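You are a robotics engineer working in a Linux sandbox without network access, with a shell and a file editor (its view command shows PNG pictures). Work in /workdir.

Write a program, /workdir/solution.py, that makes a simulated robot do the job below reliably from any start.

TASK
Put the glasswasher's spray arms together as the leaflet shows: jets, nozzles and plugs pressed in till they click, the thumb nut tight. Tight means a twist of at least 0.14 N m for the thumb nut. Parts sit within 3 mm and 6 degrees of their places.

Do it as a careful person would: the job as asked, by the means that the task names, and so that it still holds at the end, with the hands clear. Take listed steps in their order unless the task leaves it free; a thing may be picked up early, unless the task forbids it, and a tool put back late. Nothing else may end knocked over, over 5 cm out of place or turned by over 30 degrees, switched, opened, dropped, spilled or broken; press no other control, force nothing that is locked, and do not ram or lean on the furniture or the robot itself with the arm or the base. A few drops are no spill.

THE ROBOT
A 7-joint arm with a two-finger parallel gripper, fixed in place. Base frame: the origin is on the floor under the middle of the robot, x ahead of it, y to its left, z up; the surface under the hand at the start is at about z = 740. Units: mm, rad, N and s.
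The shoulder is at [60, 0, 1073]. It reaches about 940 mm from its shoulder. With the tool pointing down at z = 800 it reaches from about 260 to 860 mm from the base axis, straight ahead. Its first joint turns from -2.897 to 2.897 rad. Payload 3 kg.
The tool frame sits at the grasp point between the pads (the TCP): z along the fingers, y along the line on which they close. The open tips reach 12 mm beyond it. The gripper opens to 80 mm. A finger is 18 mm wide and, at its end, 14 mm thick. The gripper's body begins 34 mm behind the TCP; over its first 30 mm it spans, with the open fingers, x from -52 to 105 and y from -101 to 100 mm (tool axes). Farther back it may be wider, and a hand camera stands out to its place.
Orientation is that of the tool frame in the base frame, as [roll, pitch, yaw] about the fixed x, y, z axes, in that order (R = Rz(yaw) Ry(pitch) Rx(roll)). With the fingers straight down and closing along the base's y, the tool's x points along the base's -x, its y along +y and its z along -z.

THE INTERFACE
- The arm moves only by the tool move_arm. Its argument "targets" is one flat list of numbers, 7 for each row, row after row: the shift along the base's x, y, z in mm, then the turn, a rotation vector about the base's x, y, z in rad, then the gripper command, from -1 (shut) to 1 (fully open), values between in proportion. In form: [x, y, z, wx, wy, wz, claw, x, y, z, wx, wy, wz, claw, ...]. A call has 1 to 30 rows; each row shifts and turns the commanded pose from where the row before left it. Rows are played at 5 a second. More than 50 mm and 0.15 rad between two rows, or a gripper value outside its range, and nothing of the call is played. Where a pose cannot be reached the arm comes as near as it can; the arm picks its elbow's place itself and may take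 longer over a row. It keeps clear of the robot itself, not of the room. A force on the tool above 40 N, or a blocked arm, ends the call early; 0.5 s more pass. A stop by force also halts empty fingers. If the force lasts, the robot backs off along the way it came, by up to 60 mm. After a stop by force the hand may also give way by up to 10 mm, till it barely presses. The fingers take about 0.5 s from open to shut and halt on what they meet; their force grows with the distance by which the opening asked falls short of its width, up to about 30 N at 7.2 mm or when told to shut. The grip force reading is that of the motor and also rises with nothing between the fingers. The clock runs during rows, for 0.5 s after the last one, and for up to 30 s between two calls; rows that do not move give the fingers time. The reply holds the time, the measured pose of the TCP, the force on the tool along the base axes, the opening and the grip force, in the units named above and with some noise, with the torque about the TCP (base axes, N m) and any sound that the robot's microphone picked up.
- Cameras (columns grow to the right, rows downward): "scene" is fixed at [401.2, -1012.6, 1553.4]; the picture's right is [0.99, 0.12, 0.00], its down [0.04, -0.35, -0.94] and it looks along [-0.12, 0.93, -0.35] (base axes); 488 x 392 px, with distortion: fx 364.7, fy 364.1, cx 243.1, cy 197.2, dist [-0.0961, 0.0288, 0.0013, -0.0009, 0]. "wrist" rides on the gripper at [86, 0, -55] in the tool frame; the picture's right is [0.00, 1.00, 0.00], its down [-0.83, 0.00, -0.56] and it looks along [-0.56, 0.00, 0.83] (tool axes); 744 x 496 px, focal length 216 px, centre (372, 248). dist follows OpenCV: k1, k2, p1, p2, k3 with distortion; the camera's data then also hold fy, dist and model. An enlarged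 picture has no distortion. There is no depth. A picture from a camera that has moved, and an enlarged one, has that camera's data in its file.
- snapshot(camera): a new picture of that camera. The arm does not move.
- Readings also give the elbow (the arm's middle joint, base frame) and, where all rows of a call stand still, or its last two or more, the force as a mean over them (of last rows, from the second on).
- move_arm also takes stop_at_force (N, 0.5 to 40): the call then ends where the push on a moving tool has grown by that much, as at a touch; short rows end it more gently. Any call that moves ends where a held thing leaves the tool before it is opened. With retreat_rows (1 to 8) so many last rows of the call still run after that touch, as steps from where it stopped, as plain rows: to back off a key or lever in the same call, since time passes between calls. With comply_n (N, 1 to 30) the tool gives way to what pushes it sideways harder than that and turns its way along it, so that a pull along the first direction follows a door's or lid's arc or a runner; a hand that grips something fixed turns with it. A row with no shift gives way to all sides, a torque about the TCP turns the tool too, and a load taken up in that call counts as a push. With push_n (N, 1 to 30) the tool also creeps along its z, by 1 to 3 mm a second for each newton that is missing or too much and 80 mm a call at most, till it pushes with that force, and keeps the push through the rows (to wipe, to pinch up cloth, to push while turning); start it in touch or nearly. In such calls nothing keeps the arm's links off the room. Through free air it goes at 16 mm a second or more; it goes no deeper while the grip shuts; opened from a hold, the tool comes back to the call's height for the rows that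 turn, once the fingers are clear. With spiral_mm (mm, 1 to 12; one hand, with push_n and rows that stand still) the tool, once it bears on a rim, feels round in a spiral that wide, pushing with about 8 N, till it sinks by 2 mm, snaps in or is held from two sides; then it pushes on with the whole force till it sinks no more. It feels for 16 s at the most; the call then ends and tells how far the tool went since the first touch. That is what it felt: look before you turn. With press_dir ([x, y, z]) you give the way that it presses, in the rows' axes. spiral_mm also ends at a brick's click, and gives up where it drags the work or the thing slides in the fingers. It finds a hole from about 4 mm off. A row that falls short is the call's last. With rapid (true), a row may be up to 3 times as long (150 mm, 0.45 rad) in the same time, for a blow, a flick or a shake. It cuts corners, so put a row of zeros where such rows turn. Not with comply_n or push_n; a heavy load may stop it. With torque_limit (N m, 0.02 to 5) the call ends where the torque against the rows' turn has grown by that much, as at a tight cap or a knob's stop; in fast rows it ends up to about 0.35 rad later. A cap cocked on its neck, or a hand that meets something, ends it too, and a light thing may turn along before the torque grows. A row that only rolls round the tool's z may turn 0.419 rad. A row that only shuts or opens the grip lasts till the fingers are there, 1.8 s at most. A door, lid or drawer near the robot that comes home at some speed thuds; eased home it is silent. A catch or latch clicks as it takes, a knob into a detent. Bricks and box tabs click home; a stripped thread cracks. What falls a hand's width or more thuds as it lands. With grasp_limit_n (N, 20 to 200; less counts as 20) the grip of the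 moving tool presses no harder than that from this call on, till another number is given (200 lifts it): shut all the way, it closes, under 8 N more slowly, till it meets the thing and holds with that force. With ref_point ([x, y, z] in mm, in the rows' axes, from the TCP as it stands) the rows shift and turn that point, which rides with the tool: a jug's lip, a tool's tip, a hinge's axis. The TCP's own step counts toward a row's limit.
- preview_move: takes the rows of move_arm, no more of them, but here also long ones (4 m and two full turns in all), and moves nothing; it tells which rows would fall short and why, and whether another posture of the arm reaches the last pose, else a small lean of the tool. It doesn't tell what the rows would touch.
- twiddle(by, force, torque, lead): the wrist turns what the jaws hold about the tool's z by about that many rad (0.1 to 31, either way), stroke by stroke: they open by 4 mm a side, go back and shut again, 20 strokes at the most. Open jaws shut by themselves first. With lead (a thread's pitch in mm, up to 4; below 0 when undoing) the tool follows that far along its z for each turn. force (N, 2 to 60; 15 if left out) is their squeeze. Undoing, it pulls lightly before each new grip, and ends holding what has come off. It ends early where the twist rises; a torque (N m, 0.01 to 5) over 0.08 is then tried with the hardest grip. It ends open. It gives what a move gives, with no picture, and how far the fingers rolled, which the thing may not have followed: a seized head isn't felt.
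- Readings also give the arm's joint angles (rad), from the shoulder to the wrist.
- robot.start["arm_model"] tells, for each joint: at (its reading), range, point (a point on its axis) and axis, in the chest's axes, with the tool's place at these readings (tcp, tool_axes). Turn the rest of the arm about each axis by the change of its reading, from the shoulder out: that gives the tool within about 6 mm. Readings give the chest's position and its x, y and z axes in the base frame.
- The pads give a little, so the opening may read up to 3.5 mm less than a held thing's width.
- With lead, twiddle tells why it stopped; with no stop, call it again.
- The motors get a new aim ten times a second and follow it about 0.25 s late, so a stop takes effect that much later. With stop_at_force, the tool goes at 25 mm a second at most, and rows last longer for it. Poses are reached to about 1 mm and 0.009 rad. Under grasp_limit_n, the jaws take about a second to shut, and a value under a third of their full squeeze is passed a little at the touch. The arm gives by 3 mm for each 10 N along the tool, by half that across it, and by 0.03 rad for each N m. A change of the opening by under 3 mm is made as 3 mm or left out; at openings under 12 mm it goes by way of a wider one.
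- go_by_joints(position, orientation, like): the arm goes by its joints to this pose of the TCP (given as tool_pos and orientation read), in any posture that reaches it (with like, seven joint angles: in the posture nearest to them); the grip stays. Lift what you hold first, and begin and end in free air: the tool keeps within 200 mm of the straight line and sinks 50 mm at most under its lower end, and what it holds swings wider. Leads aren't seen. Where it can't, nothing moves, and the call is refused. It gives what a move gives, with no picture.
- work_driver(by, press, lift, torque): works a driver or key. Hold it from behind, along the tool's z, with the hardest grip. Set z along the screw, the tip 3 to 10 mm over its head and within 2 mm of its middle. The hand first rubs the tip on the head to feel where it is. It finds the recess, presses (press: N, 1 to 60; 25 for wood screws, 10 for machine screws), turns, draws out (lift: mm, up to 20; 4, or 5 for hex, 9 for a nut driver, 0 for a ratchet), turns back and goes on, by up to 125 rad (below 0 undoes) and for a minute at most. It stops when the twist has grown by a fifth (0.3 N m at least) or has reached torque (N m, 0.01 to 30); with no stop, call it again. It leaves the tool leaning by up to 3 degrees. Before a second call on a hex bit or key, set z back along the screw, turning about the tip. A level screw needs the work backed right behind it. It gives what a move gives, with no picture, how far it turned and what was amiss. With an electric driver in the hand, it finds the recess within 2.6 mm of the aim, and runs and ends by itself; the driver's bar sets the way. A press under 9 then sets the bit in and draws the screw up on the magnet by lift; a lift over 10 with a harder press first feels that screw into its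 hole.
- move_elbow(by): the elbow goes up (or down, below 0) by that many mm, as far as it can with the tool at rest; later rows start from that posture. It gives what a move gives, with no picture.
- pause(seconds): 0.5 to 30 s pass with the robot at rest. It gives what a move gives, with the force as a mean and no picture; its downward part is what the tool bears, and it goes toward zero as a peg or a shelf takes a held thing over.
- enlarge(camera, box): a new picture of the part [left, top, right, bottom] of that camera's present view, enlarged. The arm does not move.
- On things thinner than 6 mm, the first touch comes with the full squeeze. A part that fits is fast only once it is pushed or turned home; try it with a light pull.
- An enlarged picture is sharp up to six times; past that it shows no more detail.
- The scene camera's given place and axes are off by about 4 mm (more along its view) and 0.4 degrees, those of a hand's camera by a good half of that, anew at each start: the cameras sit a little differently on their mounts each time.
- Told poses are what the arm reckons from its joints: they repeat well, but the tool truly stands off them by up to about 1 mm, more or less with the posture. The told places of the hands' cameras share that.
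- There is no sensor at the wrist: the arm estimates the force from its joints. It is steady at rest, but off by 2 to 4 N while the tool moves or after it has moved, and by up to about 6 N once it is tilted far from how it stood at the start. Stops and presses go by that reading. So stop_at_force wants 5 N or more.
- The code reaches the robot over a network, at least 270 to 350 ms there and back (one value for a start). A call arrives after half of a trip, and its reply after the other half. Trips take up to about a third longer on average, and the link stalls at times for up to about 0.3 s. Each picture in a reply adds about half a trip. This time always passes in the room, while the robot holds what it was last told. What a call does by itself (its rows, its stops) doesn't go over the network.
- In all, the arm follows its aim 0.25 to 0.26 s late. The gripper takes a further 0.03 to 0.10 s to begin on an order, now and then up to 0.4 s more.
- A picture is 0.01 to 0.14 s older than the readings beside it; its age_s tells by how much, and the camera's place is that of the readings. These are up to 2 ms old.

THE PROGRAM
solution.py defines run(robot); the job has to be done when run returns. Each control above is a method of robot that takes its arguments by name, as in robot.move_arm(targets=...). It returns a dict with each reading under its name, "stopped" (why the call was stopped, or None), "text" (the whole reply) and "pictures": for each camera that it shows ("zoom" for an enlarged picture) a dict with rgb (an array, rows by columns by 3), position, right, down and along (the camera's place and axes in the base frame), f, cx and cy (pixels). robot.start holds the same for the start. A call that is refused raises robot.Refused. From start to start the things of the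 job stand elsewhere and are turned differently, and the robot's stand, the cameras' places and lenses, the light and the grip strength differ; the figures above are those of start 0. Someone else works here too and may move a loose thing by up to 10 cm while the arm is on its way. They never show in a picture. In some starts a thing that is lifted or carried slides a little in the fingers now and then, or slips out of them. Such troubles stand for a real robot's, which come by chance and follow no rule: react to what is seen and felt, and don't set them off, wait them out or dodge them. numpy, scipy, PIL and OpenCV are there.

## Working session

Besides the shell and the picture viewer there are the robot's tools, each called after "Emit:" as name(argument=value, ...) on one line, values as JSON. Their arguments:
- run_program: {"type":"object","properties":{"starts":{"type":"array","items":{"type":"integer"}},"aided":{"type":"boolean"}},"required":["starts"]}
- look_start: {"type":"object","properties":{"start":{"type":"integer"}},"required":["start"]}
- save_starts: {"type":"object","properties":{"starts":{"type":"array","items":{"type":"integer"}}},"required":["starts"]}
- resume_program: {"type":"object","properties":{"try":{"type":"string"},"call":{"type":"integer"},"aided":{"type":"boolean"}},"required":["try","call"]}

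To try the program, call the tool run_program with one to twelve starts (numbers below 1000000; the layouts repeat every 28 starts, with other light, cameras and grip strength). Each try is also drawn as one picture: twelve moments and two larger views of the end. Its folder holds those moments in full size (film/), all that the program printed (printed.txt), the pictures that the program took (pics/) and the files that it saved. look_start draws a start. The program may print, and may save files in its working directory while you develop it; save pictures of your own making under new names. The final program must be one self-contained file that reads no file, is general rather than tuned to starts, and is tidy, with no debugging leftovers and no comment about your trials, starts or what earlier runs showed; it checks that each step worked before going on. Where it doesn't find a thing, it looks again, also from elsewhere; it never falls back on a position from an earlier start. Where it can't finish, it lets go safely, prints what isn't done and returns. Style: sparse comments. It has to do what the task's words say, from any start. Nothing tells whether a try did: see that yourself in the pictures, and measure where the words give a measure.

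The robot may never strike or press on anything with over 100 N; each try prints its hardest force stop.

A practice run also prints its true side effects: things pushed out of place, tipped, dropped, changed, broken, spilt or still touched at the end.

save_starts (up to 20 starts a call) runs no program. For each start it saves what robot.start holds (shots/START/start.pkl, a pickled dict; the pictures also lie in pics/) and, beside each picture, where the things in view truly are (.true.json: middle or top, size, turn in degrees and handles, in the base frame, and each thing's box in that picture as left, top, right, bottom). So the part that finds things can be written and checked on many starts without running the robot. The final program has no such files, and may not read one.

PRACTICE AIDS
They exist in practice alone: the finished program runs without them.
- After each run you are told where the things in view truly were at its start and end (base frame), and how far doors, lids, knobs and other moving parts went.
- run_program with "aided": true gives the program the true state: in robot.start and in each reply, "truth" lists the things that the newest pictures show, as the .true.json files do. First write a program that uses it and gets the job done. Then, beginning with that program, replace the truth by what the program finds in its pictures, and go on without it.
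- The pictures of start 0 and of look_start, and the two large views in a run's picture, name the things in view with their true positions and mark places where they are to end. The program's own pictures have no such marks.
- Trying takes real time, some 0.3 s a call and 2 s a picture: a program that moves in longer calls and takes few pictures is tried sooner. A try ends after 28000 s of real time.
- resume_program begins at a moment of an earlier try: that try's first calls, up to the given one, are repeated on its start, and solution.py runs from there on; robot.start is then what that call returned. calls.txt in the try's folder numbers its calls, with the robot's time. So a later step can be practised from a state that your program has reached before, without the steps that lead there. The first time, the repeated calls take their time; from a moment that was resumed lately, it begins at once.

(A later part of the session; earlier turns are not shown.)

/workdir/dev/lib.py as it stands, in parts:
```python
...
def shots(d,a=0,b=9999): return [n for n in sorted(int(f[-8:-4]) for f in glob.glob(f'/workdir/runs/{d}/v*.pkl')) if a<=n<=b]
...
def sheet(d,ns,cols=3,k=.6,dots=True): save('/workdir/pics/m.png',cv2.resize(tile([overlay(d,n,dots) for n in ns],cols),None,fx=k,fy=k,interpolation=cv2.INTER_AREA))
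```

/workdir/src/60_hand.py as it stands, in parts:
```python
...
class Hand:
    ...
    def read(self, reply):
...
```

```bash
cd /workdir; cat src/90_job.py
```

```text
NUT_PITCH, NUT_TORQUE = 1.25, 0.22
NUDGES = ((0, 0), (2.5, 0), (-2.5, 0), (0, 2.2), (0, -2.2), (5, 0), (-5, 0))
ORDER = (BUSH, WASH_ARM, JET, PLUG, SPACER, RINSE_ARM, NOZZLE, WASHER, NUT)


class Job:
    """The handling of the parts, one after another."""

    def __init__(self, robot):
        self.hand = Hand(robot)
        self.bench = Bench(self.hand)
        self.chooser = Chooser(self.bench)
        self.plan, self.gripped, self.doubts = None, None, []

    def next_plan(self, shape, free):
        bench = self.bench
        if not bench.all_of(shape):
            bench.search(shape)
        if not bench.all_of(shape):
            raise Retry(f"no {shape.name} was found")
        plan = self.chooser.choose(shape, free)
        if not plan:
            bench.rescan(bench.all_of(shape)[0], 70)
            raise Retry(f"there is no way to take the {shape.name}")
        plan.spin = bench.stand.R.T @ plan.target.R
        return plan

    def close_up(self, thing, reach):
        return self.hand.look(thing.world(skin([[0, 0, 8, reach, reach, 16, 0]], 2 * reach)))

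    def take_pose(self, height):
        plan = self.plan
        return plan.part.world(plan.take_at) + height * UP, plan.part.R @ plan.take_turn

    def take(self):
        hand, bench, part, grip = self.hand, self.bench, self.plan.part, self.plan.grip
        reach = 150 if part.shape in ARMS else 42
        hand.travel(bench.things(), *self.take_pose(HOVER), self.plan.take_q)
        hand.grip(grip.width + 6)
        bench.missed_at, views = part.pos, [self.close_up(part, reach)]
        bench.follow_rack(views, part.pos, 25)
        if part.shape.profile:
            shown = part.views + views
            rival = fit_any_way(part.shape, head_middle(part), shown, nearby(bench.things(part), part.pos))
            if rival.support > 0.85 and rival.axis @ part.axis < np.cos(0.12):
                part.pos, part.R, part.views = rival.pos, rival.R, shown
                raise Retry("the part lies otherwise")
        for height in (24, 0):
            if not bench.follow_loose(part, views):
                hand.line(*self.take_pose(HOVER), 20.0)
                bench.rescan(part, 130)
                raise Retry("the part is not where it was")
            if not hand.feel_to(*self.take_pose(height), step=4.0 if height else 2.5, near=2.5):
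                raise Retry("the fingers met something")
            if height:
                views.append(self.close_up(part, reach))
        self.gripped = self.plan.held.copy()
        self.gripped.pos += (self.take_pose(0)[0] - hand.pos) @ hand.R * [1, 0, 1]
        hand.grip(0)
        if not -4.5 - 3 * (not grip.true) < hand.width - grip.width < 2.5:
            raise Retry("the grip missed")
        bench.loose.remove(part)
        hand.load = self.gripped
        hand.line(hand.pos + 14 * UP, step=4.0)
        hand.check_load()
        hand.rise(HOVER - 14)
        hand.check_load()

    def look_past_load(self, points):
        """Measures how the thing sits between the pads, and gives the picture with the thing masked."""
        hand, trials = self.hand, []
        hand.check_load()
        view = hand.look(np.vstack([points, hand.carried().corners(8)]), at_load=True)
        start, others = self.gripped.moved(hand.pos, hand.R), nearby(self.bench.things(), hand.pos, 120)
        shape, side = start.shape, hand.R[:, 1]
        across = unit(np.cross(start.pos - view.eye, side))
        window = shape.profile and Window(shape, head_middle(hand.carried()), [view], others, 0.6)
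        for slide, turn in ((0, 0.005), (0, 0.08), (2.5, 0.08), (5, 0.08), (8, 0.08), (12, 0.08))[bool(window or shape in ARMS):]:
            trial = Thing(shape, start.pos - slide * UP, start.R)
            if window:
                window.fit(trial, 8, [0.7, 1.0, 2.0, 0.005, turn, 0.005], np.column_stack([np.cross(side, across), side, across]))
            else:
                fit(trial, [view], (4, 2.5, 1.5, 1, 0.8), [2.5, 1.0, 2.5, 0.005, turn, 0.005], axes=hand.R)
            stray = abs((trial.pos + slide * UP - start.pos) @ across) if window else 0.0
            trials.append((trial.support - 0.03 * max(stray - 1.2, 0) - 0.004 * len(trials), trial))
            if trial.support > (0.85 if window else 0.7) and stray < 1.2:
                break
        best = max(trials, key=lambda trial: trial[0])[1]
        if best.support > (0.7 if window else 0.4):
            hand.load = Thing(shape, (best.pos - hand.pos) @ hand.R, hand.R.T @ best.R)
            hand.load.support = best.support
        view.hide([hand.carried()], 1.0)
        return view

    def pose_over(self, target, height):
        """The tool pose that has the held thing straight above its target."""
        load, R = self.hand.load, target.R @ self.plan.held.R.T
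        R = turn_onto(R @ load.axis, target.axis) @ R
        if load.shape in ARMS:
            R = rot_z(wrap(target.yaw - bearing(R @ load.R[:, 0]))) @ R
        return target.pos + height * UP - R @ load.pos, R

    def let_go(self):
        hand = self.hand
        hand.grip(max(self.plan.grip.width, hand.width + 1) + 6)
        hand.load = None
        hand.line(hand.pos + 20 * UP, step=7.0)
        hand.rise(35)

    def set_down(self, target, lift, posture):
        """Stands or lays the held thing on the ground or in a hole of the rack, and looks how it came to rest."""
        hand, bench = self.hand, self.bench
        hand.travel(bench.things(), *self.pose_over(target, HOVER), posture)
        hand.feel_to(*self.pose_over(target, 22))
        hand.check_load()
        if self.plan.grip.true:
            view, on_rack = self.look_past_load(target.corners(35)), bench.rack.local(target.pos)
            bench.follow_rack([view], target.pos, 1)
            target.pos = bench.rack.world(on_rack)
        hand.feel_to(*self.pose_over(target, 11))
        hand.feel_to(*self.pose_over(target, lift - 0.5), step=1.5, force=6.0)
        hand.check_load()
        self.let_go()
        bench.missed_at = target.pos
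        bench.rescan(target, 70)

    def put_back(self):
        plan = self.plan
        self.set_down(Thing(plan.part.shape, plan.part.pos, self.take_pose(0)[1] @ plan.held.R), 1.0, plan.take_q)

    def height_over(self, seat):
        return self.bench.stand.local(self.hand.carried().pos)[2] - seat.pos[2]

    def seat_pose(self, height, nudge=(0, 0)):
        """The tool pose that has the held thing that high over its seat."""
        stand, plan = self.bench.stand, self.plan
        p, R = self.pose_over(Thing(plan.seat.shape, stand.world(plan.seat.pos), stand.R @ plan.spin), height)
        side = unit(at_height(R[:, 1], 0))
        return p + nudge[0] * np.cross(UP, side) + nudge[1] * side, R

    def look_at_seat(self, earlier=()):
        bench, shape = self.bench, self.plan.seat.shape
        reach = 48 if shape.profile else 150 if shape in ARMS else 75
        view = self.look_past_load(bench.stand.world(self.plan.seat.pos + skin([[0, 0, 0, reach, reach, 10, 0]], 2 * reach)))
        if not bench.follow_stand([*earlier, view]):
            self.hand.rise(40)
            bench.find_stand()
            raise Retry("the hub was moved")
        return view

    def lower_in(self, entry, nudge):
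        """Lowers the held thing from just over its seat; tells whether it went in."""
        hand, plan, seat = self.hand, self.plan, self.plan.seat
        hand.line(*self.seat_pose(entry + 2.5, nudge), step=2.0)
        if seat.shape is NUT:
            hand.feel_to(*self.seat_pose(entry - 4, nudge), step=1.0, force=6.0)
            return self.height_over(seat) < entry - 2
        if seat.shape.profile:
            # The rinse arm rocks on the sleeve, so a miss is felt only well below the seat.
            rock = 0.05 * norm(seat.pos[:2]) * (seat.shape is NOZZLE)
            hand.feel_to(*self.seat_pose(plan.lift - rock, nudge), step=1.5, force=8.0)
            inside = self.height_over(seat) < max(plan.lift + 1.7, 4.0) - rock
            if inside and rock:
                hand.line(*self.seat_pose(plan.lift, nudge), step=1.5)
            return inside
        if hand.feel_to(*self.seat_pose(entry - 7, nudge), step=1.5, near=3.0, tries=1):
            hand.feel_to(*self.seat_pose(plan.lift), step=3.0, force=12.0)
        return self.height_over(seat) < max(plan.lift + 2.5, 5.0)

    def bring(self):
        """Lines the held thing up over its seat and lowers it in, feeling round after a miss."""
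        hand, seat, nudges = self.hand, self.plan.seat, list(NUDGES)
        entry = STEM if seat.shape.profile else SPINDLE_TIP - seat.pos[2]
        p, R = self.seat_pose(entry + 40)
        hand.travel(self.bench.things(), p + 70 * R[:, 1] * (seat.shape in ARMS), R, self.plan.put_q)
        first = self.look_at_seat()
        hand.line(*self.seat_pose(entry + 25), step=12.0)
        for _ in range(len(nudges)):
            hand.feel_to(*self.seat_pose(entry + 5))
            self.look_at_seat([first])
            p, R = self.seat_pose(entry + 5)
            if norm(p - hand.pos) > 3 or norm(rotvec(R @ hand.R.T)) > 0.06:
                continue
            inside = self.lower_in(entry, nudges.pop(0))
            hand.check_load()
            if inside:
                return
            hand.line(hand.pos + (entry + 5 - self.height_over(seat)) * UP, step=5.0)
        hand.rise(40)
        raise Retry(f"the {seat.shape.name} does not go into its place")

    def seated(self, seat, allowance):
        """Whether a fresh picture shows the part in its seat."""
        bench, shape = self.bench, seat.shape
        view = self.close_up(bench.placed(seat), 150 if shape in ARMS else 50)
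        bench.follow_stand([view], [bench.placed(seat)])
        part = bench.placed(seat)
        others = nearby(bench.things(), part.pos, 170)
        if shape.profile:
            trial = Window(shape, head_middle(part), [view], others, 0.7).fit(part.copy(), 8, level(0.4, 3, 0.02, 0.02))
        else:
            trial = fit(part.copy(), [view], (4, 3, 2, 1.5, 1), level(1, 3, 0.1 if shape in ARMS else 1e-5), others)
        return trial.support > (0.7 if shape.profile else 0.4) and norm(trial.pos - part.pos) < allowance

    def confirm(self, seat, allowance):
        """Makes sure that a part is in its seat, from other sides if need be."""
        bench, part = self.bench, self.bench.placed(seat)
        if self.seated(seat, allowance):
            return True
        obstacles = [Thing(Shape().block(160 if seat.shape in ARMS else 25, 0, 0, 100), part.pos)]
        return any(bench.go_to_see(part.pos, turn, 0.5, 330 if seat.shape in ARMS else 230, obstacles)
                   and self.seated(seat, allowance) for turn in (0.0, 1.5, -1.5))

    def press_home(self, seat):
        """Pushes a part into its hole with the shut fingertips till it clicks."""
        hand, bench, planner = self.hand, self.bench, self.chooser.planner
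        things, top, options = bench.things(), seat.pos + (seat.shape.high + 1) * UP, []
        for tilt in (0, 0.15, -0.15, 0.3, -0.3, 0.5):
            turn = tool_frame(0.0, tilt)
            place = turn @ [8.0 * np.sign(tilt), 0, -12]
            costs, postures = planner.rate(things, bench.stand.world(top), SPINS, turn, place[None], 0.0, 0.0)
            costs = costs[0] + 3 * abs(tilt) + 0.3 * (tilt != 0) + 0.1 * np.abs(postures - hand.q).max(1)
            options += [(cost, spin @ place, spin @ turn, q) for cost, spin, q in zip(costs, SPINS, postures)]
        cost, place, R, q = min(options, key=lambda option: option[0])
        if not np.isfinite(cost):
            return
        hand.aim_claw(0)
        hover = (things + [bench.placed(seat)], bench.stand.world(top) + place + 30 * UP, R, q)
        hand.travel(*hover)
        if not self.confirm(seat, 5.0):
            raise Retry(f"the {seat.shape.name} is not in its hole")
        if norm(hand.pos - hover[1]) > 10:
            hand.travel(*hover)
        goal, clicks = bench.stand.world(top) + place, hand.clicks
        planner.failed.append((goal, R))
        hand.feel_to(goal + 4 * UP, R)
        rest, radius = hand.force, norm(seat.pos[:2])
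        outward, floor = unit(at_height(goal - bench.stand.pos, 0)), goal[2] - 8 - 0.16 * radius * (seat.shape is NOZZLE)
        hand.line(goal, R, step=1.5)
        while hand.clicks == clicks and not hand.stopped and hand.force[2] - rest[2] < 30 and hand.pos[2] > floor:
            # The push gives way sideways, and leans toward the spindle so that the hub does not tip.
            felt = hand.force - rest
            give = 0.05 * (at_height(felt, 0) - 0.15 * felt[2] * outward * (radius > 100))
            hand.play(np.tile(give - UP * (1.0 if felt[2] > 8 else 1.5), (2, 1)))
        hand.line(at_height(hand.pos, goal[2] + 4), step=3.0)
        hand.rise(40)

    def screw_down(self):
        hand = self.hand
        for _ in range(5):
            hand.read(hand.robot.twiddle(by=25, torque=NUT_TORQUE, lead=NUT_PITCH))
            if "torque asked" in hand.text:
                break
        else:
            self.doubts.append("the thumb nut did not come tight")
        hand.aim_claw(hand.width)

    def mount(self):
        hand, bench, seat = self.hand, self.bench, self.plan.seat
        shape, clicks = seat.shape, hand.clicks
        self.bring()
        if shape is WASH_ARM:
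            bench.stand.R = rot_z(hand.carried().yaw)
        bench.missed_at = bench.stand.world(seat.pos)
        if shape is NUT:
            self.screw_down()
        self.let_go()
        if shape.profile:
            for _ in range(3):
                if hand.clicks == clicks:
                    self.press_home(seat)
            if hand.clicks == clicks:
                self.doubts.append(f"a {shape.name} did not click")
        elif not self.confirm(seat, 3.0):
            bench.search(shape)
            if bench.all_of(shape):
                raise Retry(f"the {shape.name} fell off")
            self.doubts.append(f"the {shape.name} was not seen in its place")
        bench.add_mounted(seat)
        bench.wanted[shape] -= 1

    def recover(self):
        """Gets the hand clear after a failed attempt; what it holds firmly stays in it."""
        hand, bench = self.hand, self.bench
        if hand.load and hand.holds():
            return
        if hand.load:
            bench.missed_at = hand.lost_at
        elif hand.holds():
            hand.grip(hand.width + 8)
        hand.load = None
        if hand.pos[2] < 880:
            hand.line(hand.pos + 20 * UP, step=7.0)
            hand.rise(45)
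        if self.plan and bench.missing(self.plan.part.shape) > 0:
            bench.search(self.plan.part.shape)

    def fit_all(self, shape):
        hand, free, troubles, carried_troubles = self.hand, seats(shape), 0, 0
        while free:
            try:
                if not hand.load:
                    self.plan, carried_troubles = None, 0
                    self.plan = self.next_plan(shape, free)
                    self.take()
                if carried_troubles % 3 == 2:
                    self.put_back()
                elif self.plan.seat:
                    self.mount()
                    free.remove(self.plan.seat)
                    troubles = -1
                else:
                    self.set_down(self.plan.target, self.plan.lift, self.plan.put_q)
                reason = f"the {shape.name} cannot be brought to its place"
            except (Retry, hand.robot.Refused) as trouble:
                reason, carried_troubles = str(trouble), carried_troubles + 1
                if self.plan:
                    self.chooser.planner.shun(self.plan)
                self.recover()
            troubles += 1
            if troubles > 12:
                raise GiveUp(reason)

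    def stand_back(self):
        """Lets go of whatever is held and takes the hand clear."""
        hand = self.hand
        if hand.load:
            try:
                self.put_back()
            except (Retry, hand.robot.Refused):
                hand.feel_to(at_height(hand.pos, TABLE_Z + 14))
                self.let_go()
        hand.rise(np.clip(1020 - hand.pos[2], 0, 150))


def run(robot):
    job = Job(robot)
    try:
        job.bench.survey()
        for shape in ORDER:
            job.fit_all(shape)
    except GiveUp as reason:
        left = ", ".join(f"{count} x {shape.name}" for shape, count in job.bench.wanted.items() if count)
        job.doubts.append(f"{reason}; not fitted: {left}")
    job.stand_back()
    print("Not done: " + "; ".join(job.doubts) if job.doubts else "The spray arms are assembled.")
```

```bash
cd /workdir; cat dev/trace.py dev/lib.py dev/lg.sh dev/build.sh dev/ed.py; ls; ls tries 2>/dev/null | tail -30
```

```text
# ---- development tracing
import pickle, time, traceback, functools
np.set_printoptions(precision=2, suppress=True, linewidth=220)
_L = []
def log(*a):
    if not _L: _L.append(open('log.txt', 'w'))
    print(*a, file=_L[0], flush=True)
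def _nm(t): return getattr(t.shape, 'name', 'x')
def _ds(t): return f"{_nm(t)} {t.pos.round(1)} t{np.degrees(np.arccos(np.clip(t.axis[2], -1, 1))):.0f} s{t.support:.2f}"
_S = SimpleNamespace(n=0, clock=0, calls=0, job=None, pics=0)
def _wrap(cls, name, after=None, before=None):
    f = getattr(cls, name)
    @functools.wraps(f)
    def g(self, *a, **k):
        b = before(self, *a, **k) if before else None; t = time.process_time()
        try: r = f(self, *a, **k)
        except Retry as e:
            if not getattr(e, 'told', 0): log(f'[{_S.calls}] RETRY in {name}: {e} | {_S.job.hand.pos} w{_S.job.hand.width} {_S.job.hand.stopped}'); e.told = 1
            raise
        if after:
            m = after(self, r, b, *a, **k)
            if m: log(f'[{_S.calls}] {name}:', m, f'({time.process_time() - t:.0f}s)' if time.process_time() - t > 3 else '')
        return r
    setattr(cls, name, g)
def _read(self, r, b, reply):
    _S.calls += 1; _S.clock = reply.get('clock', 0)
    if len(_L) < 2: log('start'); _L.append(open('full.txt', 'w'))
    print(f'[{_S.calls}] {_S.clock} {self.pos} F{self.force} M{np.array(reply.get("moment", 0))} w{self.width} {(self.stopped or "")[:40]}', file=_L[1], flush=True)
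    h = [l for l in reply.get('text', '').split('\n') if 'heard' in l]
    if self.stopped or h or 'rolled' in self.text: return f'{self.pos} F{self.force} w{self.width} {(self.stopped or "")[:70]} {h or ""}'
_wrap(Hand, 'read', _read)
def _look(self, v, b, *a, **k):
    _S.calls += 1; v.n = _S.calls
    pickle.dump((self.pos, self.R, self.width, v.told, v.f, v.centre, self.lens.error, self.lens.gain, cv2.imencode('.jpg', v.raw[..., ::-1], [1, 97])[1], _world()), open(f'v{v.n:04d}.pkl', 'wb'))
_SH = {**{s: s.name for s in (*KIT, HUB)}, TRAY: 'tray', RACK: 'rack', LEAFLET: 'leaflet', TABLE.shape: 'table'}
def _pk(t): return t and (_SH.get(t.shape, t.shape.blocks), t.pos, t.R)
def _world():
    B = _S.job.bench
    return dict(fixtures=[_pk(t) for t in B.fixtures], loose=[_pk(t) for t in B.loose], mounted=[_pk(t) for t in B.mounted], stand=_pk(B.stand), load=_pk(B.hand.load), wanted={s.name: n for s, n in B.wanted.items()}, q=B.hand.q, err=B.hand.lens.error, gain=B.hand.lens.gain)
_wrap(Hand, 'look', _look)
def _survey(self, r, b):
    pickle.dump(_world(), open('world.pkl', 'wb'))
    return f'clock {_S.clock} cal {self.hand.lens.error} rack s{self.rack.support:.2f} hub {self.stand.pos} s{self.stand.support:.2f} fixtures {len(self.fixtures)} missing {[s.name for s in KIT if self.missing(s)]}\n  ' + '\n  '.join(_ds(t) for t in self.loose)
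_wrap(Bench, 'survey', _survey)
_wrap(Bench, 'scan', lambda s, r, b, m, h, *a: f'{m} {h} new: {[_ds(t) for t in s.loose if t not in b]} gone: {[_ds(t) for t in b if t not in s.loose]}', lambda s, *a: s.loose[:])
_wrap(Bench, 'follow_loose', lambda s, r, b, p, v: f'{r} d{p.pos - b.pos} a{np.degrees(norm(rotvec(p.R @ b.R.T))):.1f} s{p.support:.2f}', lambda s, p, v: p.copy())
_wrap(Bench, 'follow_stand', lambda s, r, b, *a: f'{r} d{s.stand.pos - b.pos} r{np.degrees(rotvec(s.stand.R @ b.R.T))} s{s.stand.support:.2f}', lambda s, *a: s.stand.copy())
_wrap(Bench, 'find_stand', lambda s, r, b: _ds(s.stand))
def _tl(R): return round(np.degrees(np.arctan2(R[2, 0], -R[2, 2])))
_wrap(Job, 'next_plan', lambda s, p, b, *a: f'===== clock {_S.clock} {_ds(p.part)} cost {p.cost:.2f} w{p.grip.width:.0f} tilts {_tl(p.part.R @ p.take_turn)}/{_tl(p.target.R @ p.held.R.T)} held {p.held.pos.round(0)} lift {p.lift} seat {p.seat.pos[:2].round(0) if p.seat else None} at {p.target.pos.round(0)}')
_wrap(Job, 'take', lambda s, r, b: f'w{s.hand.width}')
_wrap(Job, 'look_past_load', lambda s, r, b, v: f'd{s.hand.load.pos - s.gripped.pos} r{np.degrees(rotvec(s.hand.load.R @ s.gripped.R.T))[1]:.1f} s{s.hand.load.support:.2f}')
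_wrap(Job, 'lower_in', lambda s, r, b, e, n: f'{r} {n} height {s.height_over(s.plan.seat):.1f} F{s.hand.force}')
_wrap(Job, 'press_home', lambda s, r, b, seat: f'{s.hand.clicks > b} {_nm(seat)} {seat.pos[:2].round(0)}', lambda s, seat: s.hand.clicks)
_wrap(Job, 'bring')
_wrap(Job, 'seated', lambda s, r, b, *a: f'{r} {_ds(_S.fit)} d{_S.fit.pos - s.bench.placed(a[0]).pos}')
_wrap(Job, 'screw_down', lambda s, r, b: s.hand.text.replace('\n', ' | ')[:500])
_wrap(Hand, 'trace', lambda s, r, b, q: 'REFUSED go_by_joints')
_wrap(Window, 'fit', lambda s, r, b, *a, **k: setattr(_S, 'fit', r))
_fit = fit
def fit(*a, **k): _S.fit = _fit(*a, **k); return _S.fit
for _n in ('set_down', 'mount', 'put_back'): _wrap(Job, _n)
_init = Job.__init__
def _new(self, robot): _S.job = self; _S.calls = -1; _init(self, robot)
Job.__init__ = _new
_run = run
def run(robot):
    try: _run(robot)
    except Exception: log(traceback.format_exc()); print('EXCEPTION')
    log('END clock', _S.clock, 'cpu', round(time.process_time()))
import glob,json,pickle,time,os,sys
exec(''.join(open(f).read() for f in sorted(glob.glob('/workdir/src/*.py'))))
np.set_printoptions(precision=2,suppress=True,linewidth=200)
def load(f):
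    c=json.load(open(f[:-4]+'.json')); c['rgb']=cv2.imread(f)[...,::-1].copy(); return c
def save(f,im):
    im=np.asarray(im)
    if im.dtype!=np.uint8: im=np.clip(im*140,0,255).astype(np.uint8)
    cv2.imwrite(f,im[...,::-1] if im.ndim==3 else im)
def truth(s):
    seen={}
    for c in('scene','wrist'):
        for t in json.load(open(f'/workdir/shots/{s%28}/pics/000_{c}.true.json'))['things']: seen[(t['name'],tuple(t['centre']))]=t
    return list(seen.values())
def tile(ims,cols):
    h=max(i.shape[0] for i in ims); w=max(i.shape[1] for i in ims); out=np.zeros((h*-(-len(ims)//cols),w*cols,3),ims[0].dtype)
    for k,i in enumerate(ims): out[k//cols*h:k//cols*h+i.shape[0],k%cols*w:k%cols*w+i.shape[1]]=i if i.ndim==3 else i[...,None]
    return out
def draw(v,things,others=(),im=None,col=(255,0,255)):
    im=v.raw.copy() if im is None else im
    for t in things:
        for u in v.project(visible_edges(t,v,others)[0]): cv2.circle(im,tuple(np.round(u*8).astype(int)),6,col,-1,cv2.LINE_AA,3)
    return im
def dims(make,x,sets,reaches=(3,2,1.5,1,1,.7,.7,.5),lens=None,slack=level(20,1,.1,.003)):
    """sets: list of (thing, views)"""
    from scipy.spatial import cKDTree
    x=np.array(x,float); x0=x.copy(); n=len(x); z0=[t.pos.copy() for t,_ in sets]
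    for reach in reaches:
        S=make(*x); P=[make(*(x+.004*np.eye(n)[i])) for i in range(n)]; T=cKDTree(S.edges[:,0]); J=[];O=[];W=[]
        N=n+6*len(sets)+6
        for k,(t,vs) in enumerate(sets):
            t.shape=S
            for v in vs:
                p,m,o,w,px=match_edges(t,v,reach)
                if not len(p): continue
                i=T.query(t.local(p))[1]; j=np.zeros((len(p),N))
                for c,q in enumerate(P):
                    if len(q.edges)==len(S.edges): j[:,c]=(((q.edges[i,0]-S.edges[i,0])@t.R.T)*m).sum(1)/.004
                j[:,n+6*k:n+6*k+6]=np.c_[m,np.cross(p-t.pos,m)]
                if lens: j[:,-6:]=-np.c_[np.cross(p-v.eye,m)@v.axes/200,m@v.axes]
                J.append(j);O.append(o);W.append(w/np.hypot(.1,.3*px)**2/9)
        J,O,W=map(np.concatenate,(J,O,W)); s=np.zeros(N); pr=np.diag(1/np.r_[np.ones(n)*2,np.tile(slack,len(sets)),np.ones(6)]**2)
        d=np.r_[x-x0,np.concatenate([np.r_[t.pos-z,rotvec(t.R@rot_z(t.yaw).T)] for (t,_),z in zip(sets,z0)]),np.zeros(6)]
        for wd in(2,3,4):
            w=W/(1+((O-J@s)/(reach/wd))**2)**2; H=J.T*w@J+pr; s=np.linalg.solve(H,J.T@(w*O)-pr@d)
        x+=s[:n]
        for k,(t,vs) in enumerate(sets):
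            t.pos=t.pos+s[n+6*k:n+6*k+3]; t.R=rot(s[n+6*k+3:n+6*k+6])@t.R
        if lens:
            lens.error=lens.error+s[-6:]
            for t,vs in sets:
                for v in vs: v.mount(lens.error)
    print(make.__name__,dict(zip(make.__code__.co_varnames,np.round(x,2).tolist())),'sd',np.sqrt(np.diag(np.linalg.inv(H)))[:n],'med',np.median(abs(O)).round(3),[t.pos for t,_ in sets][:3],lens.error if lens else '')
    return x
def views(d,lens=None):
    L=lens or Lens(); out=[]
    for tag,pos,R,w,told,f,c,png in pickle.load(open(d+'/views.pkl','rb')):
        v=View(dict(rgb=cv2.imdecode(png,1),position=told[0],right=told[1][:,0],down=told[1][:,1],along=told[1][:,2],f=f,cx=c[0]+.5,cy=c[1]+.5),L)
        v.hide([Thing(fingers(w),pos,R),Thing(HAND_FRONT,pos,R)],2.5); v.tag=tag; v.hand=(pos,R,w); out.append(v)
    if lens is None: balance(out[0],out[0].raw[465:])
    return out
SH={s.name:s for s in(JET,PLUG,NOZZLE,BUSH,SPACER,WASHER,NUT,HUB,WASH_ARM,RINSE_ARM)}; SH.update(tray=TRAY,rack=RACK,leaflet=LEAFLET)
def crop(v,t,size=110,half=22,name=None,others=(),dots=True):
    c=head_middle(t) if hasattr(t.shape,'band') else t.pos; u=v.project(c); k=size/2/(half*v.f/max(v.depth(c),1))
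    im=np.clip(v.raw*v.lens.gain*150,0,255).astype(np.uint8) if name is None else np.repeat(np.clip(v.map(name)*170,0,255).astype(np.uint8)[...,None],3,2)
    M=np.array([[k,0,size/2-k*u[0]],[0,k,size/2-k*u[1]]]); im=cv2.warpAffine(im,M,(size,size),flags=cv2.INTER_CUBIC)
    if dots:
      for p in v.project(visible_edges(t,v,others)[0]):
        p=np.round(M@np.r_[p,1]).astype(int)
        if 0<=p.min() and p.max()<size: im[p[1],p[0]]=(255,0,255) if t.shape.colour!='red' else (0,255,0)
    return im
SH.update(table=TABLE.shape)
def unpk(t):
    if t is None: return None
    if isinstance(t[0],str): return TABLE if t[0]=='table' else Thing(SH[t[0]],t[1],t[2])
    s=Shape(); s.blocks=t[0]; return Thing(s,t[1],t[2])
class Fake:
    class Refused(Exception): pass
    def __init__(s,n): s.start=pickle.load(open(f'/workdir/shots/{n%28}/start.pkl','rb'))
def job_from(W,n=0):
    J=Job(Fake(n)); B=J.bench; B.fixtures=[unpk(t) for t in W['fixtures']]; B.loose=[unpk(t) for t in W['loose']]
    B.trays=[t for t in B.fixtures if t.shape is TRAY]; B.rack=([t for t in B.fixtures if t.shape is RACK]+[None])[0]; B.stand=unpk(W['stand'])
    for t in W['mounted']: B.add_mounted(unpk(t))
    B.wanted={SH[k]:v for k,v in W['wanted'].items()}; J.hand.q=W['q']; J.hand.load=unpk(W['load']); J.hand.lens.error=W['err']; J.hand.lens.gain=W['gain']
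    return J
def moment(d,n):
    pos,R,w,told,f,c,err,gain,jpg,W=pickle.load(open(f'/workdir/runs/{d}/v{n:04d}.pkl','rb'))
    J=job_from(W,int(d.split('start')[1].split('_')[0])); H=J.hand; H.pos,H.R,H.width=pos,R,w
    v=View(dict(rgb=cv2.imdecode(jpg,1)[...,::-1].copy(),position=told[0],right=told[1][:,0],down=told[1][:,1],along=told[1][:,2],f=f,cx=c[0]+.5,cy=c[1]+.5),H.lens)
    v.hide([H.body(),Thing(HAND_FRONT,pos,R)],1.2); return J,v
def shots(d,a=0,b=9999): return [n for n in sorted(int(f[-8:-4]) for f in glob.glob(f'/workdir/runs/{d}/v*.pkl')) if a<=n<=b]
def overlay(d,n,dots=True):
    J,v=moment(d,n); B=J.bench; im=v.raw.copy()
    if dots:
        ld=[J.hand.carried()] if J.hand.load else []
        im=draw(v,[B.stand,*[t for t in B.loose+B.fixtures if len(t.shape.edges)]],ld,im); im=draw(v,ld,(),im,(0,255,255))
    cv2.putText(im,str(n),(5,25),0,.9,(255,0,0),2); return im
def sheet(d,ns,cols=3,k=.6,dots=True): save('/workdir/pics/m.png',cv2.resize(tile([overlay(d,n,dots) for n in ns],cols),None,fx=k,fy=k,interpolation=cv2.INTER_AREA))
#!/bin/bash
# usage: lg.sh dir [from to] : brief log
f=/workdir/runs/$1/log.txt
if [ -n "$2" ]; then awk -v a=$2 -v b=$3 '{n=substr($1,2)+0} /^\[[0-9]+\]/ && n>=a && n<=b' $f; else grep -E "${P:-RETRY|False|END|Error|find_stand|thud|left the|File}" $f; fi | sed 's/  */ /g; s/\[ /[/g; s/follow_//; s/look_past_//; s/stopped in row [0-9]*: the force on the tool changed[^|]*/TOUCH/; s/wash //g; s/rinse nozzle/nozzle/g; s/end plug/plug/g; s/===== //'"; s/'//g" | cut -c1-${W:-210}
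#!/bin/bash
cd /workdir; cat src/*.py dev/trace.py "$@" > solution.py; python3 -c "import ast;ast.parse(open('solution.py').read())"
def sub(f,a,b):
    f='/workdir/src/'+f if not f.startswith('/') else f
    s=open(f).read(); assert s.count(a)==1,(f,a[:60],s.count(a)); open(f,'w').write(s.replace(a,b))
def cut(f,a,b,new):
    """replace from marker a up to (not including) marker b; b None = end"""
    f='/workdir/src/'+f if not f.startswith('/') else f
    s=open(f).read(); assert s.count(a)==1,(f,a,s.count(a)); i=s.index(a); j=len(s) if b is None else s.index(b,i+1); open(f,'w').write(s[:i]+new+s[j:])
dev
g.py
mont.py
pics
runs
shots
solution.py
src
st.py
start0
tl.py
```

```bash
cd /workdir; ls runs | tail -14; ls runs/024_start50 | grep -v '^v0' ; dev/lg.sh 024_start50 780 1000 | tail -40
```

```text
022_start36
023_start30
024_start40
024_start41
024_start42
024_start43
024_start44
024_start45
024_start46
024_start47
024_start48
024_start49
024_start50
024_start51
calls.txt
film
film.png
full.txt
log.txt
pics
printed.txt
solution.py
world.pkl
[781] scan: [-150.31 568.11 743.3 ] 70 new: [thumb nut [-151.1 567.9 743.1] t0 s0.58] gone: [] 
[781] next_plan: clock 1458.6 thumb nut [-151.1 567.9 743.1] t0 s0.58 cost 0.02 w34 tilts 0/0 held [0. 0. 16.] lift 0.7 seat [0. 0.] at [98. 605. 854.] 
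[784] loose: True d[0.11 0. -0.16] a0.0 s0.60 
[786] loose: True d[-0.13 1. -0.79] a0.0 s0.59 
[790] take: w34.9 
[792] load: d[-1.46 -0.69 1.16] r0.0 s0.90 
[792] stand: True d[0.01 -0.02 0.57] r[0.05 0.13 0.11] s0.79 
[795] load: d[-1.25 -0.56 0.94] r0.0 s0.90 
[795] stand: True d[-0.17 0.05 0.37] r[0.07 0.08 -0.05] s0.78 
[797] read: [98.3 603.9 885.5] F[0.2 -0.7 1.6] w34.6 TOUCH
[798] lower_in: True (0, 0) height 14.0 F[0.7 -1.8 4.8] 
[799] read: [97.4 605.1 882. ] F[-0.7 -1.5 2.2] w7.3 the grip shut on nothing [heard: thud] 
[800] read: [99.3 603.4 881.1] F[-0.2 -0.4 -0.9] w14.2 
[801] read: [99.4 603. 881.4] F[2.2 -1.2 -0.5] w14.2 
[802] read: [99.4 603.6 881.1] F[-0.8 -0.9 -0.1] w14.2 it turns too hard, or the strokes slip, at about 0.13 N m 
[803] read: [99.8 603.6 881.3] F[0.8 -0.4 -0.2] w14.4 
[803] screw_down: clock: 1758.3 | tool_pos: [99.8, 603.6, 881.3] | orientation: [-3.134, -0.018, 2.414] | force: [0.8, -0.4, -0.2] | mean force: [0.9, -0.22, -0.87] | moment: [-0.01, 0.23, -0.12] | width: 14.4 
[807] stand: True d[1.4 -0.54 -1.14] r[-0.22 -0.05 -0.4 ] s0.72 
[807] seated: True thumb nut [100.4 603.7 854.4] t0 s0.42 d[0.36 -0.79 0.29] 
```

```bash
cd /workdir; for s in 41 43 44 45 46 47 48 49 51; do echo "== $s"; grep -n "next_plan.*thumb" -A22 runs/024_start$s/log.txt | grep -E "lower_in|look_past|screw_down|seated|follow_stand|read:" | cut -c1-220 | sed 's/  */ /g' | tail -9; done
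```

```text
== 41
269-[713] look_past_load: d[-1.22 0.59 0.59] r0.0 s0.86 
270-[713] follow_stand: True d[-0.15 0.22 0.02] r[0.13 0.06 0.03] s0.77 
271-[716] lower_in: True (0, 0) height 10.7 F[-1.3 1.6 0. ] 
272-[717] read: [ 5.5 684.1 875.4] F[ 1.4 -1.2 0.9] w54.6 
273-[718] read: [ 5.2 684.1 870.9] F[ 0.1 -0.1 -0.9] w54.2 
274-[719] read: [ 5.5 683.6 869.4] F[ 1.3 -1.4 -0.5] w54.6 the twist at the wrist rose to the torque asked for 
275-[719] screw_down: clock: 1508.0 | tool_pos: [5.5, 683.6, 869.4] | orientation: [3.136, 0.002, -2.534] | force: [1.3, -1.4, -0.5] | mean force: [1.3, -0.96, -0.39] | moment: [0.2, 0.12, -0.05] | width: 54.6 | gripper_
276-[723] follow_stand: True d[-0.49 -0.23 0.62] r[-0.12 -0.13 -0.43] s0.66 
277-[723] seated: True thumb nut [ 4.8 684.4 856. ] t0 s0.64 d[0.6 0.2 0.23] 
== 43
283-[701] look_past_load: d[-1.63 1.12 1.58] r0.0 s0.76 
284-[701] follow_stand: True d[-0.33 0.06 0.2 ] r[ 0.04 0.2 -0.02] s0.75 
285-[704] lower_in: True (0, 0) height 11.0 F[-1.8 3.8 1.6] 
286-[705] read: [ 67. 583.1 878.9] F[0.7 0.6 1.1] w54.2 
287-[706] read: [ 66.2 583.6 875.8] F[-0.2 0.2 1.3] w54.2 
288-[707] read: [ 66.6 583.2 874.7] F[0.9 1.4 0.5] w54.2 the twist at the wrist rose to the torque asked for 
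289-[707] screw_down: clock: 1467.3 | tool_pos: [66.6, 583.2, 874.7] | orientation: [3.135, -0.004, -0.782] | force: [0.9, 1.4, 0.5] | mean force: [0.7, 1.37, 0.46] | moment: [-0.15, -0.02, -0.22] | width: 54.2 | gripper
290-[711] follow_stand: True d[ 0.48 -0.85 -0.33] r[-0.15 -0.26 -0.08] s0.61 
291-[711] seated: True thumb nut [ 64.6 583. 856.3] t0 s0.57 d[-1.14 -0.17 0.83] 
== 44
270-[656] follow_stand: True d[ 0.21 -0.98 0.39] r[-0.21 0.03 0.04] s0.74 
271-[658] read: [ 5.8 657.6 892.3] F[0.1 0.1 2.8] w34.8 stopped in row 8: the force on the tool changed by as much as was aske 
272-[659] lower_in: True (0, 0) height 13.3 F[0.2 0.2 4.5] 
273-[660] read: [ 5.9 658.6 884.6] F[0.5 0.2 0.6] w53.7 
274-[661] read: [ 6.7 658.1 880.8] F[-1.1 1.5 1.3] w52.9 
275-[662] read: [ 5.7 658.7 879.6] F[2.4 0.1 0.5] w52.1 the twist at the wrist rose to the torque asked for 
276-[662] screw_down: clock: 1369.1 | tool_pos: [5.7, 658.7, 879.6] | orientation: [-3.135, 0.016, -0.654] | force: [2.4, 0.1, 0.5] | mean force: [2.32, -0.04, 0.44] | moment: [0.02, 0.3, -0.05] | width: 52.1 | gripper_f
277-[666] follow_stand: True d[-0.69 0.64 -0.54] r[ 0.13 -0.14 -0.2 ] s0.70 
278-[666] seated: True thumb nut [ 4.6 660.7 855.3] t0 s0.60 d[-0.19 -0.13 -0.25] 
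== 45
264-[605] look_past_load: d[-1.9 -0.52 1.96] r0.0 s0.87 
265-[605] follow_stand: True d[-0.31 0.63 0.27] r[ 0.25 0.08 -0.06] s0.77 
266-[607] lower_in: True (0, 0) height 12.1 F[ 1.6 -0.8 3.2] 
267-[608] read: [ 60.7 543.4 883.3] F[-0.5 -0.7 0.8] w54.5 
268-[609] read: [ 59.9 543.7 881.5] F[-0.5 0.3 0.9] w54.5 
269-[610] read: [ 60.5 543.6 880.2] F[0.5 0.2 2. ] w55.0 the twist at the wrist rose to the torque asked for 
270-[610] screw_down: clock: 1243.8 | tool_pos: [60.5, 543.6, 880.2] | orientation: [-3.136, -0.009, -0.473] | force: [0.5, 0.2, 2.0] | mean force: [0.5, 0.17, 1.91] | moment: [-0.19, -0.07, 0.21] | width: 55.0 | gripper
271-[614] follow_stand: True d[-0.12 -0.8 -0.07] r[-0.34 -0.04 -0.13] s0.58 
272-[614] seated: True thumb nut [ 60.2 544.8 855. ] t0 s0.57 d[-0.44 -0.44 -0.37] 
== 46
301-[770] look_past_load: d[-2.33 -0.35 1.11] r0.0 s0.84 
302-[770] follow_stand: True d[ 0.24 -0.04 0.11] r[ 0. -0.08 0.01] s0.77 
303-[772] lower_in: True (0, 0) height 12.3 F[1.7 3.1 0.9] 
304-[773] read: [363.5 443.3 879.4] F[-1.6 -0.5 1.6] w54.5 
305-[774] read: [363.1 443.5 876.1] F[-1.6 -0.3 -1. ] w54.5 
306-[775] read: [362. 443.9 874.2] F[-2. 0.3 -0.2] w54.1 the twist at the wrist rose to the torque asked for 
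307-[775] screw_down: clock: 1648.5 | tool_pos: [362.0, 443.9, 874.2] | orientation: [3.128, -0.009, 2.649] | force: [-2.0, 0.3, -0.2] | mean force: [-2.28, 0.2, 0.13] | moment: [-0.06, -0.34, -0.11] | width: 54.1 | grip
308-[779] follow_stand: True d[ 0.2 -0.93 -0.34] r[-0.03 0.13 0.17] s0.72 
309-[779] seated: True thumb nut [364.5 443.3 854.5] t0 s0.63 d[ 0.02 -0.12 -0.01] 
== 47
321-[818] look_past_load: d[-0.47 0.42 -0.01] r0.0 s0.82 
322-[818] follow_stand: True d[ 0.08 -0.02 0.44] r[ 0.04 -0.05 -0.02] s0.72 
323-[821] lower_in: True (0, 0) height 13.9 F[ 0.3 -3. 9.1] 
324-[822] read: [ 36. 640.2 878.6] F[ 0.5 -0.3 -1.3] w54.0 
325-[823] read: [ 36.6 639.8 874.9] F[ 0. -0.8 1.1] w54.0 
326-[824] read: [ 36.3 640.5 873.8] F[ 0.2 -0.2 -0.7] w52.5 the twist at the wrist rose to the torque asked for 
327-[824] screw_down: clock: 1715.4 | tool_pos: [36.3, 640.5, 873.8] | orientation: [3.138, 0.012, -2.506] | force: [0.2, -0.2, -0.7] | mean force: [0.16, -0.19, -0.67] | moment: [0.2, 0.13, 0.15] | width: 52.5 | gripper
328-[828] follow_stand: True d[ 0.35 0.41 -0.08] r[-0.13 0.04 0.18] s0.67 
329-[828] seated: True thumb nut [ 35.6 639.8 856.1] t0 s0.73 d[ 0.75 -0.26 0.73] 
== 48
267-[661] look_past_load: d[ 0.69 -0.49 -0.52] r-0.0 s0.85 
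268-[661] follow_stand: True d[-0.22 -0.08 -0.15] r[-0.05 0.05 0.03] s0.75 
269-[663] lower_in: True (0, 0) height 11.9 F[-0.2 1.2 0.8] 
270-[664] read: [ 26.7 662.3 880.9] F[ 1.1 0.4 -0.3] w54.1 
271-[665] read: [ 27.6 662.6 878.6] F[0.7 1.1 1.2] w54.0 
272-[666] read: [ 28. 663.1 877.7] F[0.7 0.5 0.4] w53.6 the twist at the wrist rose to the torque asked for 
273-[666] screw_down: clock: 1341.8 | tool_pos: [28.0, 663.1, 877.7] | orientation: [3.136, -0.002, -2.529] | force: [0.7, 0.5, 0.4] | mean force: [0.47, 0.51, 0.64] | moment: [0.0, 0.11, 0.05] | width: 53.6 | gripper_fo
274-[670] follow_stand: True d[-0.63 0.44 0.5 ] r[ 0.12 -0.1 0.03] s0.61 
275-[670] seated: True thumb nut [ 28.7 662.2 856.1] t0 s0.83 d[ 1.04 -1.08 0.17] 
== 49
259-[636] look_past_load: d[-0.87 -0.16 0.4 ] r0.0 s0.83 
260-[636] follow_stand: True d[ 0.06 0.08 -0.05] r[ 0.05 0.01 -0.01] s0.75 
261-[638] lower_in: True (0, 0) height 11.8 F[ 0.7 -0.8 1.4] 
262-[639] read: [ 21.7 546.3 879.9] F[ 1. -0.3 0.8] w52.1 
263-[640] read: [ 22.5 545.9 877. ] F[-0.1 -0.9 0.6] w52.1 
264-[641] read: [ 22.3 546.2 875.6] F[-0.2 1.3 0.2] w52.1 the twist at the wrist rose to the torque asked for 
265-[641] screw_down: clock: 1333.4 | tool_pos: [22.3, 546.2, 875.6] | orientation: [-3.133, 0.0, -0.091] | force: [-0.2, 1.3, 0.2] | mean force: [0.03, 0.72, 0.74] | moment: [-0.1, 0.17, -0.01] | width: 52.1 | gripper_f
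266-[645] follow_stand: True d[-0.14 0.47 0.05] r[-0.13 -0.12 0. ] s0.66 
267-[645] seated: True thumb nut [ 21.9 545.6 854.7] t0 s0.53 d[-0.49 -0.03 0.01] 
== 51
251-[599] follow_stand: True d[-0.29 0.36 0.33] r[0.15 0.08 0.02] s0.76 
252-[601] read: [432. 530.6 887.2] F[ 0.8 0.1 -0.1] w35.1 stopped in row 7: the force on the tool changed by as much as was aske 
253-[602] lower_in: True (0, 0) height 14.0 F[ 0.6 -1.4 3.5] 
254-[603] read: [432. 533. 879.4] F[ 1.1 -0.3 -1.4] w54.3 
255-[604] read: [432.1 533.2 876.6] F[ 1.5 -0.4 0. ] w54.0 
256-[605] read: [431.9 532.7 875.3] F[ 0.5 1. -2.8] w53.7 the twist at the wrist rose to the torque asked for 
257-[605] screw_down: clock: 1234.3 | tool_pos: [431.9, 532.7, 875.3] | orientation: [-3.141, 0.0, -1.894] | force: [0.5, 1.0, -2.8] | mean force: [0.37, 0.93, -2.8] | moment: [-0.19, -0.01, -0.13] | width: 53.7 | grippe
258-[609] follow_stand: True d[-0.07 0.39 -0.59] r[-0.09 0. -0.02] s0.58 
259-[609] seated: True thumb nut [433.4 533.8 855.5] t0 s0.59 d[-0.15 0.38 0.66] 
```

```bash
cd /workdir; sed -n '/^\[790\]/,$p' runs/024_start50/full.txt | cut -c1-160; tail -12 runs/024_start50/calls.txt | cut -c1-260; python3 -c "
exec(open('dev/lib.py').read())
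print(shots('024_start50',780)); sheet('024_start50',[792,795,807],k=.8,cols=2)"
```

```text
[790] 1475.2 [-150.7  569.1  823. ] F[ 0.3 -2.3 -1.5] M[ 0.4  -0.05 -0.04] w34.9 
[791] 1477.6 [ 96.6 605.5 925.4] F[ 1.4 -0.7  0.3] M[0.39 0.22 0.06] w34.6 
[793] 1480.2 [100.4 602.8 912.5] F[ 0.5 -1.8 -0.6] M[0.32 0.08 0.1 ] w34.6 
[794] 1482.1 [ 97.4 603.  892.2] F[ 1.9 -0.9  0.1] M[0.38 0.13 0.11] w34.6 
[796] 1484.0 [ 98.  603.8 890. ] F[ 1.1 -0.6 -0.1] M[0.43 0.12 0.13] w34.6 
[797] 1486.4 [ 98.3 603.9 885.5] F[ 0.2 -0.7  1.6] M[0.36 0.05 0.06] w34.6 stopped in row 7: the force on the tool 
[798] 1487.8 [ 97.8 603.5 885.5] F[ 0.7 -1.8  4.8] M[0.36 0.07 0.04] w34.6 
[799] 1510.4 [ 97.4 605.1 882. ] F[-0.7 -1.5  2.2] M[ 0.45  0.05 -0.02] w7.3 the grip shut on nothing
[800] 1575.4 [ 99.3 603.4 881.1] F[-0.2 -0.4 -0.9] M[ 0.04  0.14 -0.13] w14.2 
[801] 1635.3 [ 99.4 603.  881.4] F[ 2.2 -1.2 -0.5] M[0.21 0.27 0.15] w14.2 
[802] 1689.9 [ 99.4 603.6 881.1] F[-0.8 -0.9 -0.1] M[0.29 0.03 0.01] w14.2 it turns too hard, or the strokes slip, 
[803] 1758.3 [ 99.8 603.6 881.3] F[ 0.8 -0.4 -0.2] M[-0.01  0.23 -0.12] w14.4 
[804] 1759.5 [ 99.7 603.6 881.3] F[ 0.8 -0.5 -0.3] M[ 0.    0.23 -0.12] w40.4 
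[805] 1761.0 [100.  603.4 901.3] F[ 1.6 -1.3 -1.9] M[ 0.12  0.21 -0.21] w40.4 
[806] 1762.2 [ 99.4 603.4 936.8] F[ 0.3 -0.6 -1.6] M[ 0.34  0.17 -0.03] w40.4 
[808] 1764.6 [  99.5  603.  1019.2] F[ 0.4  0.1 -2.5] M[0.16 0.   0.06] w40.4 
797 1486.4 s move_arm
798 1487.8 s move_arm
799 1510.4 s twiddle
800 1575.4 s twiddle
801 1635.3 s twiddle
802 1689.9 s twiddle
803 1758.3 s twiddle
804 1759.5 s move_arm
805 1761.0 s move_arm
806 1762.2 s move_arm
807 1762.5 s enlarge
808 1764.6 s move_arm
[781, 784, 786, 792, 795, 807]
```

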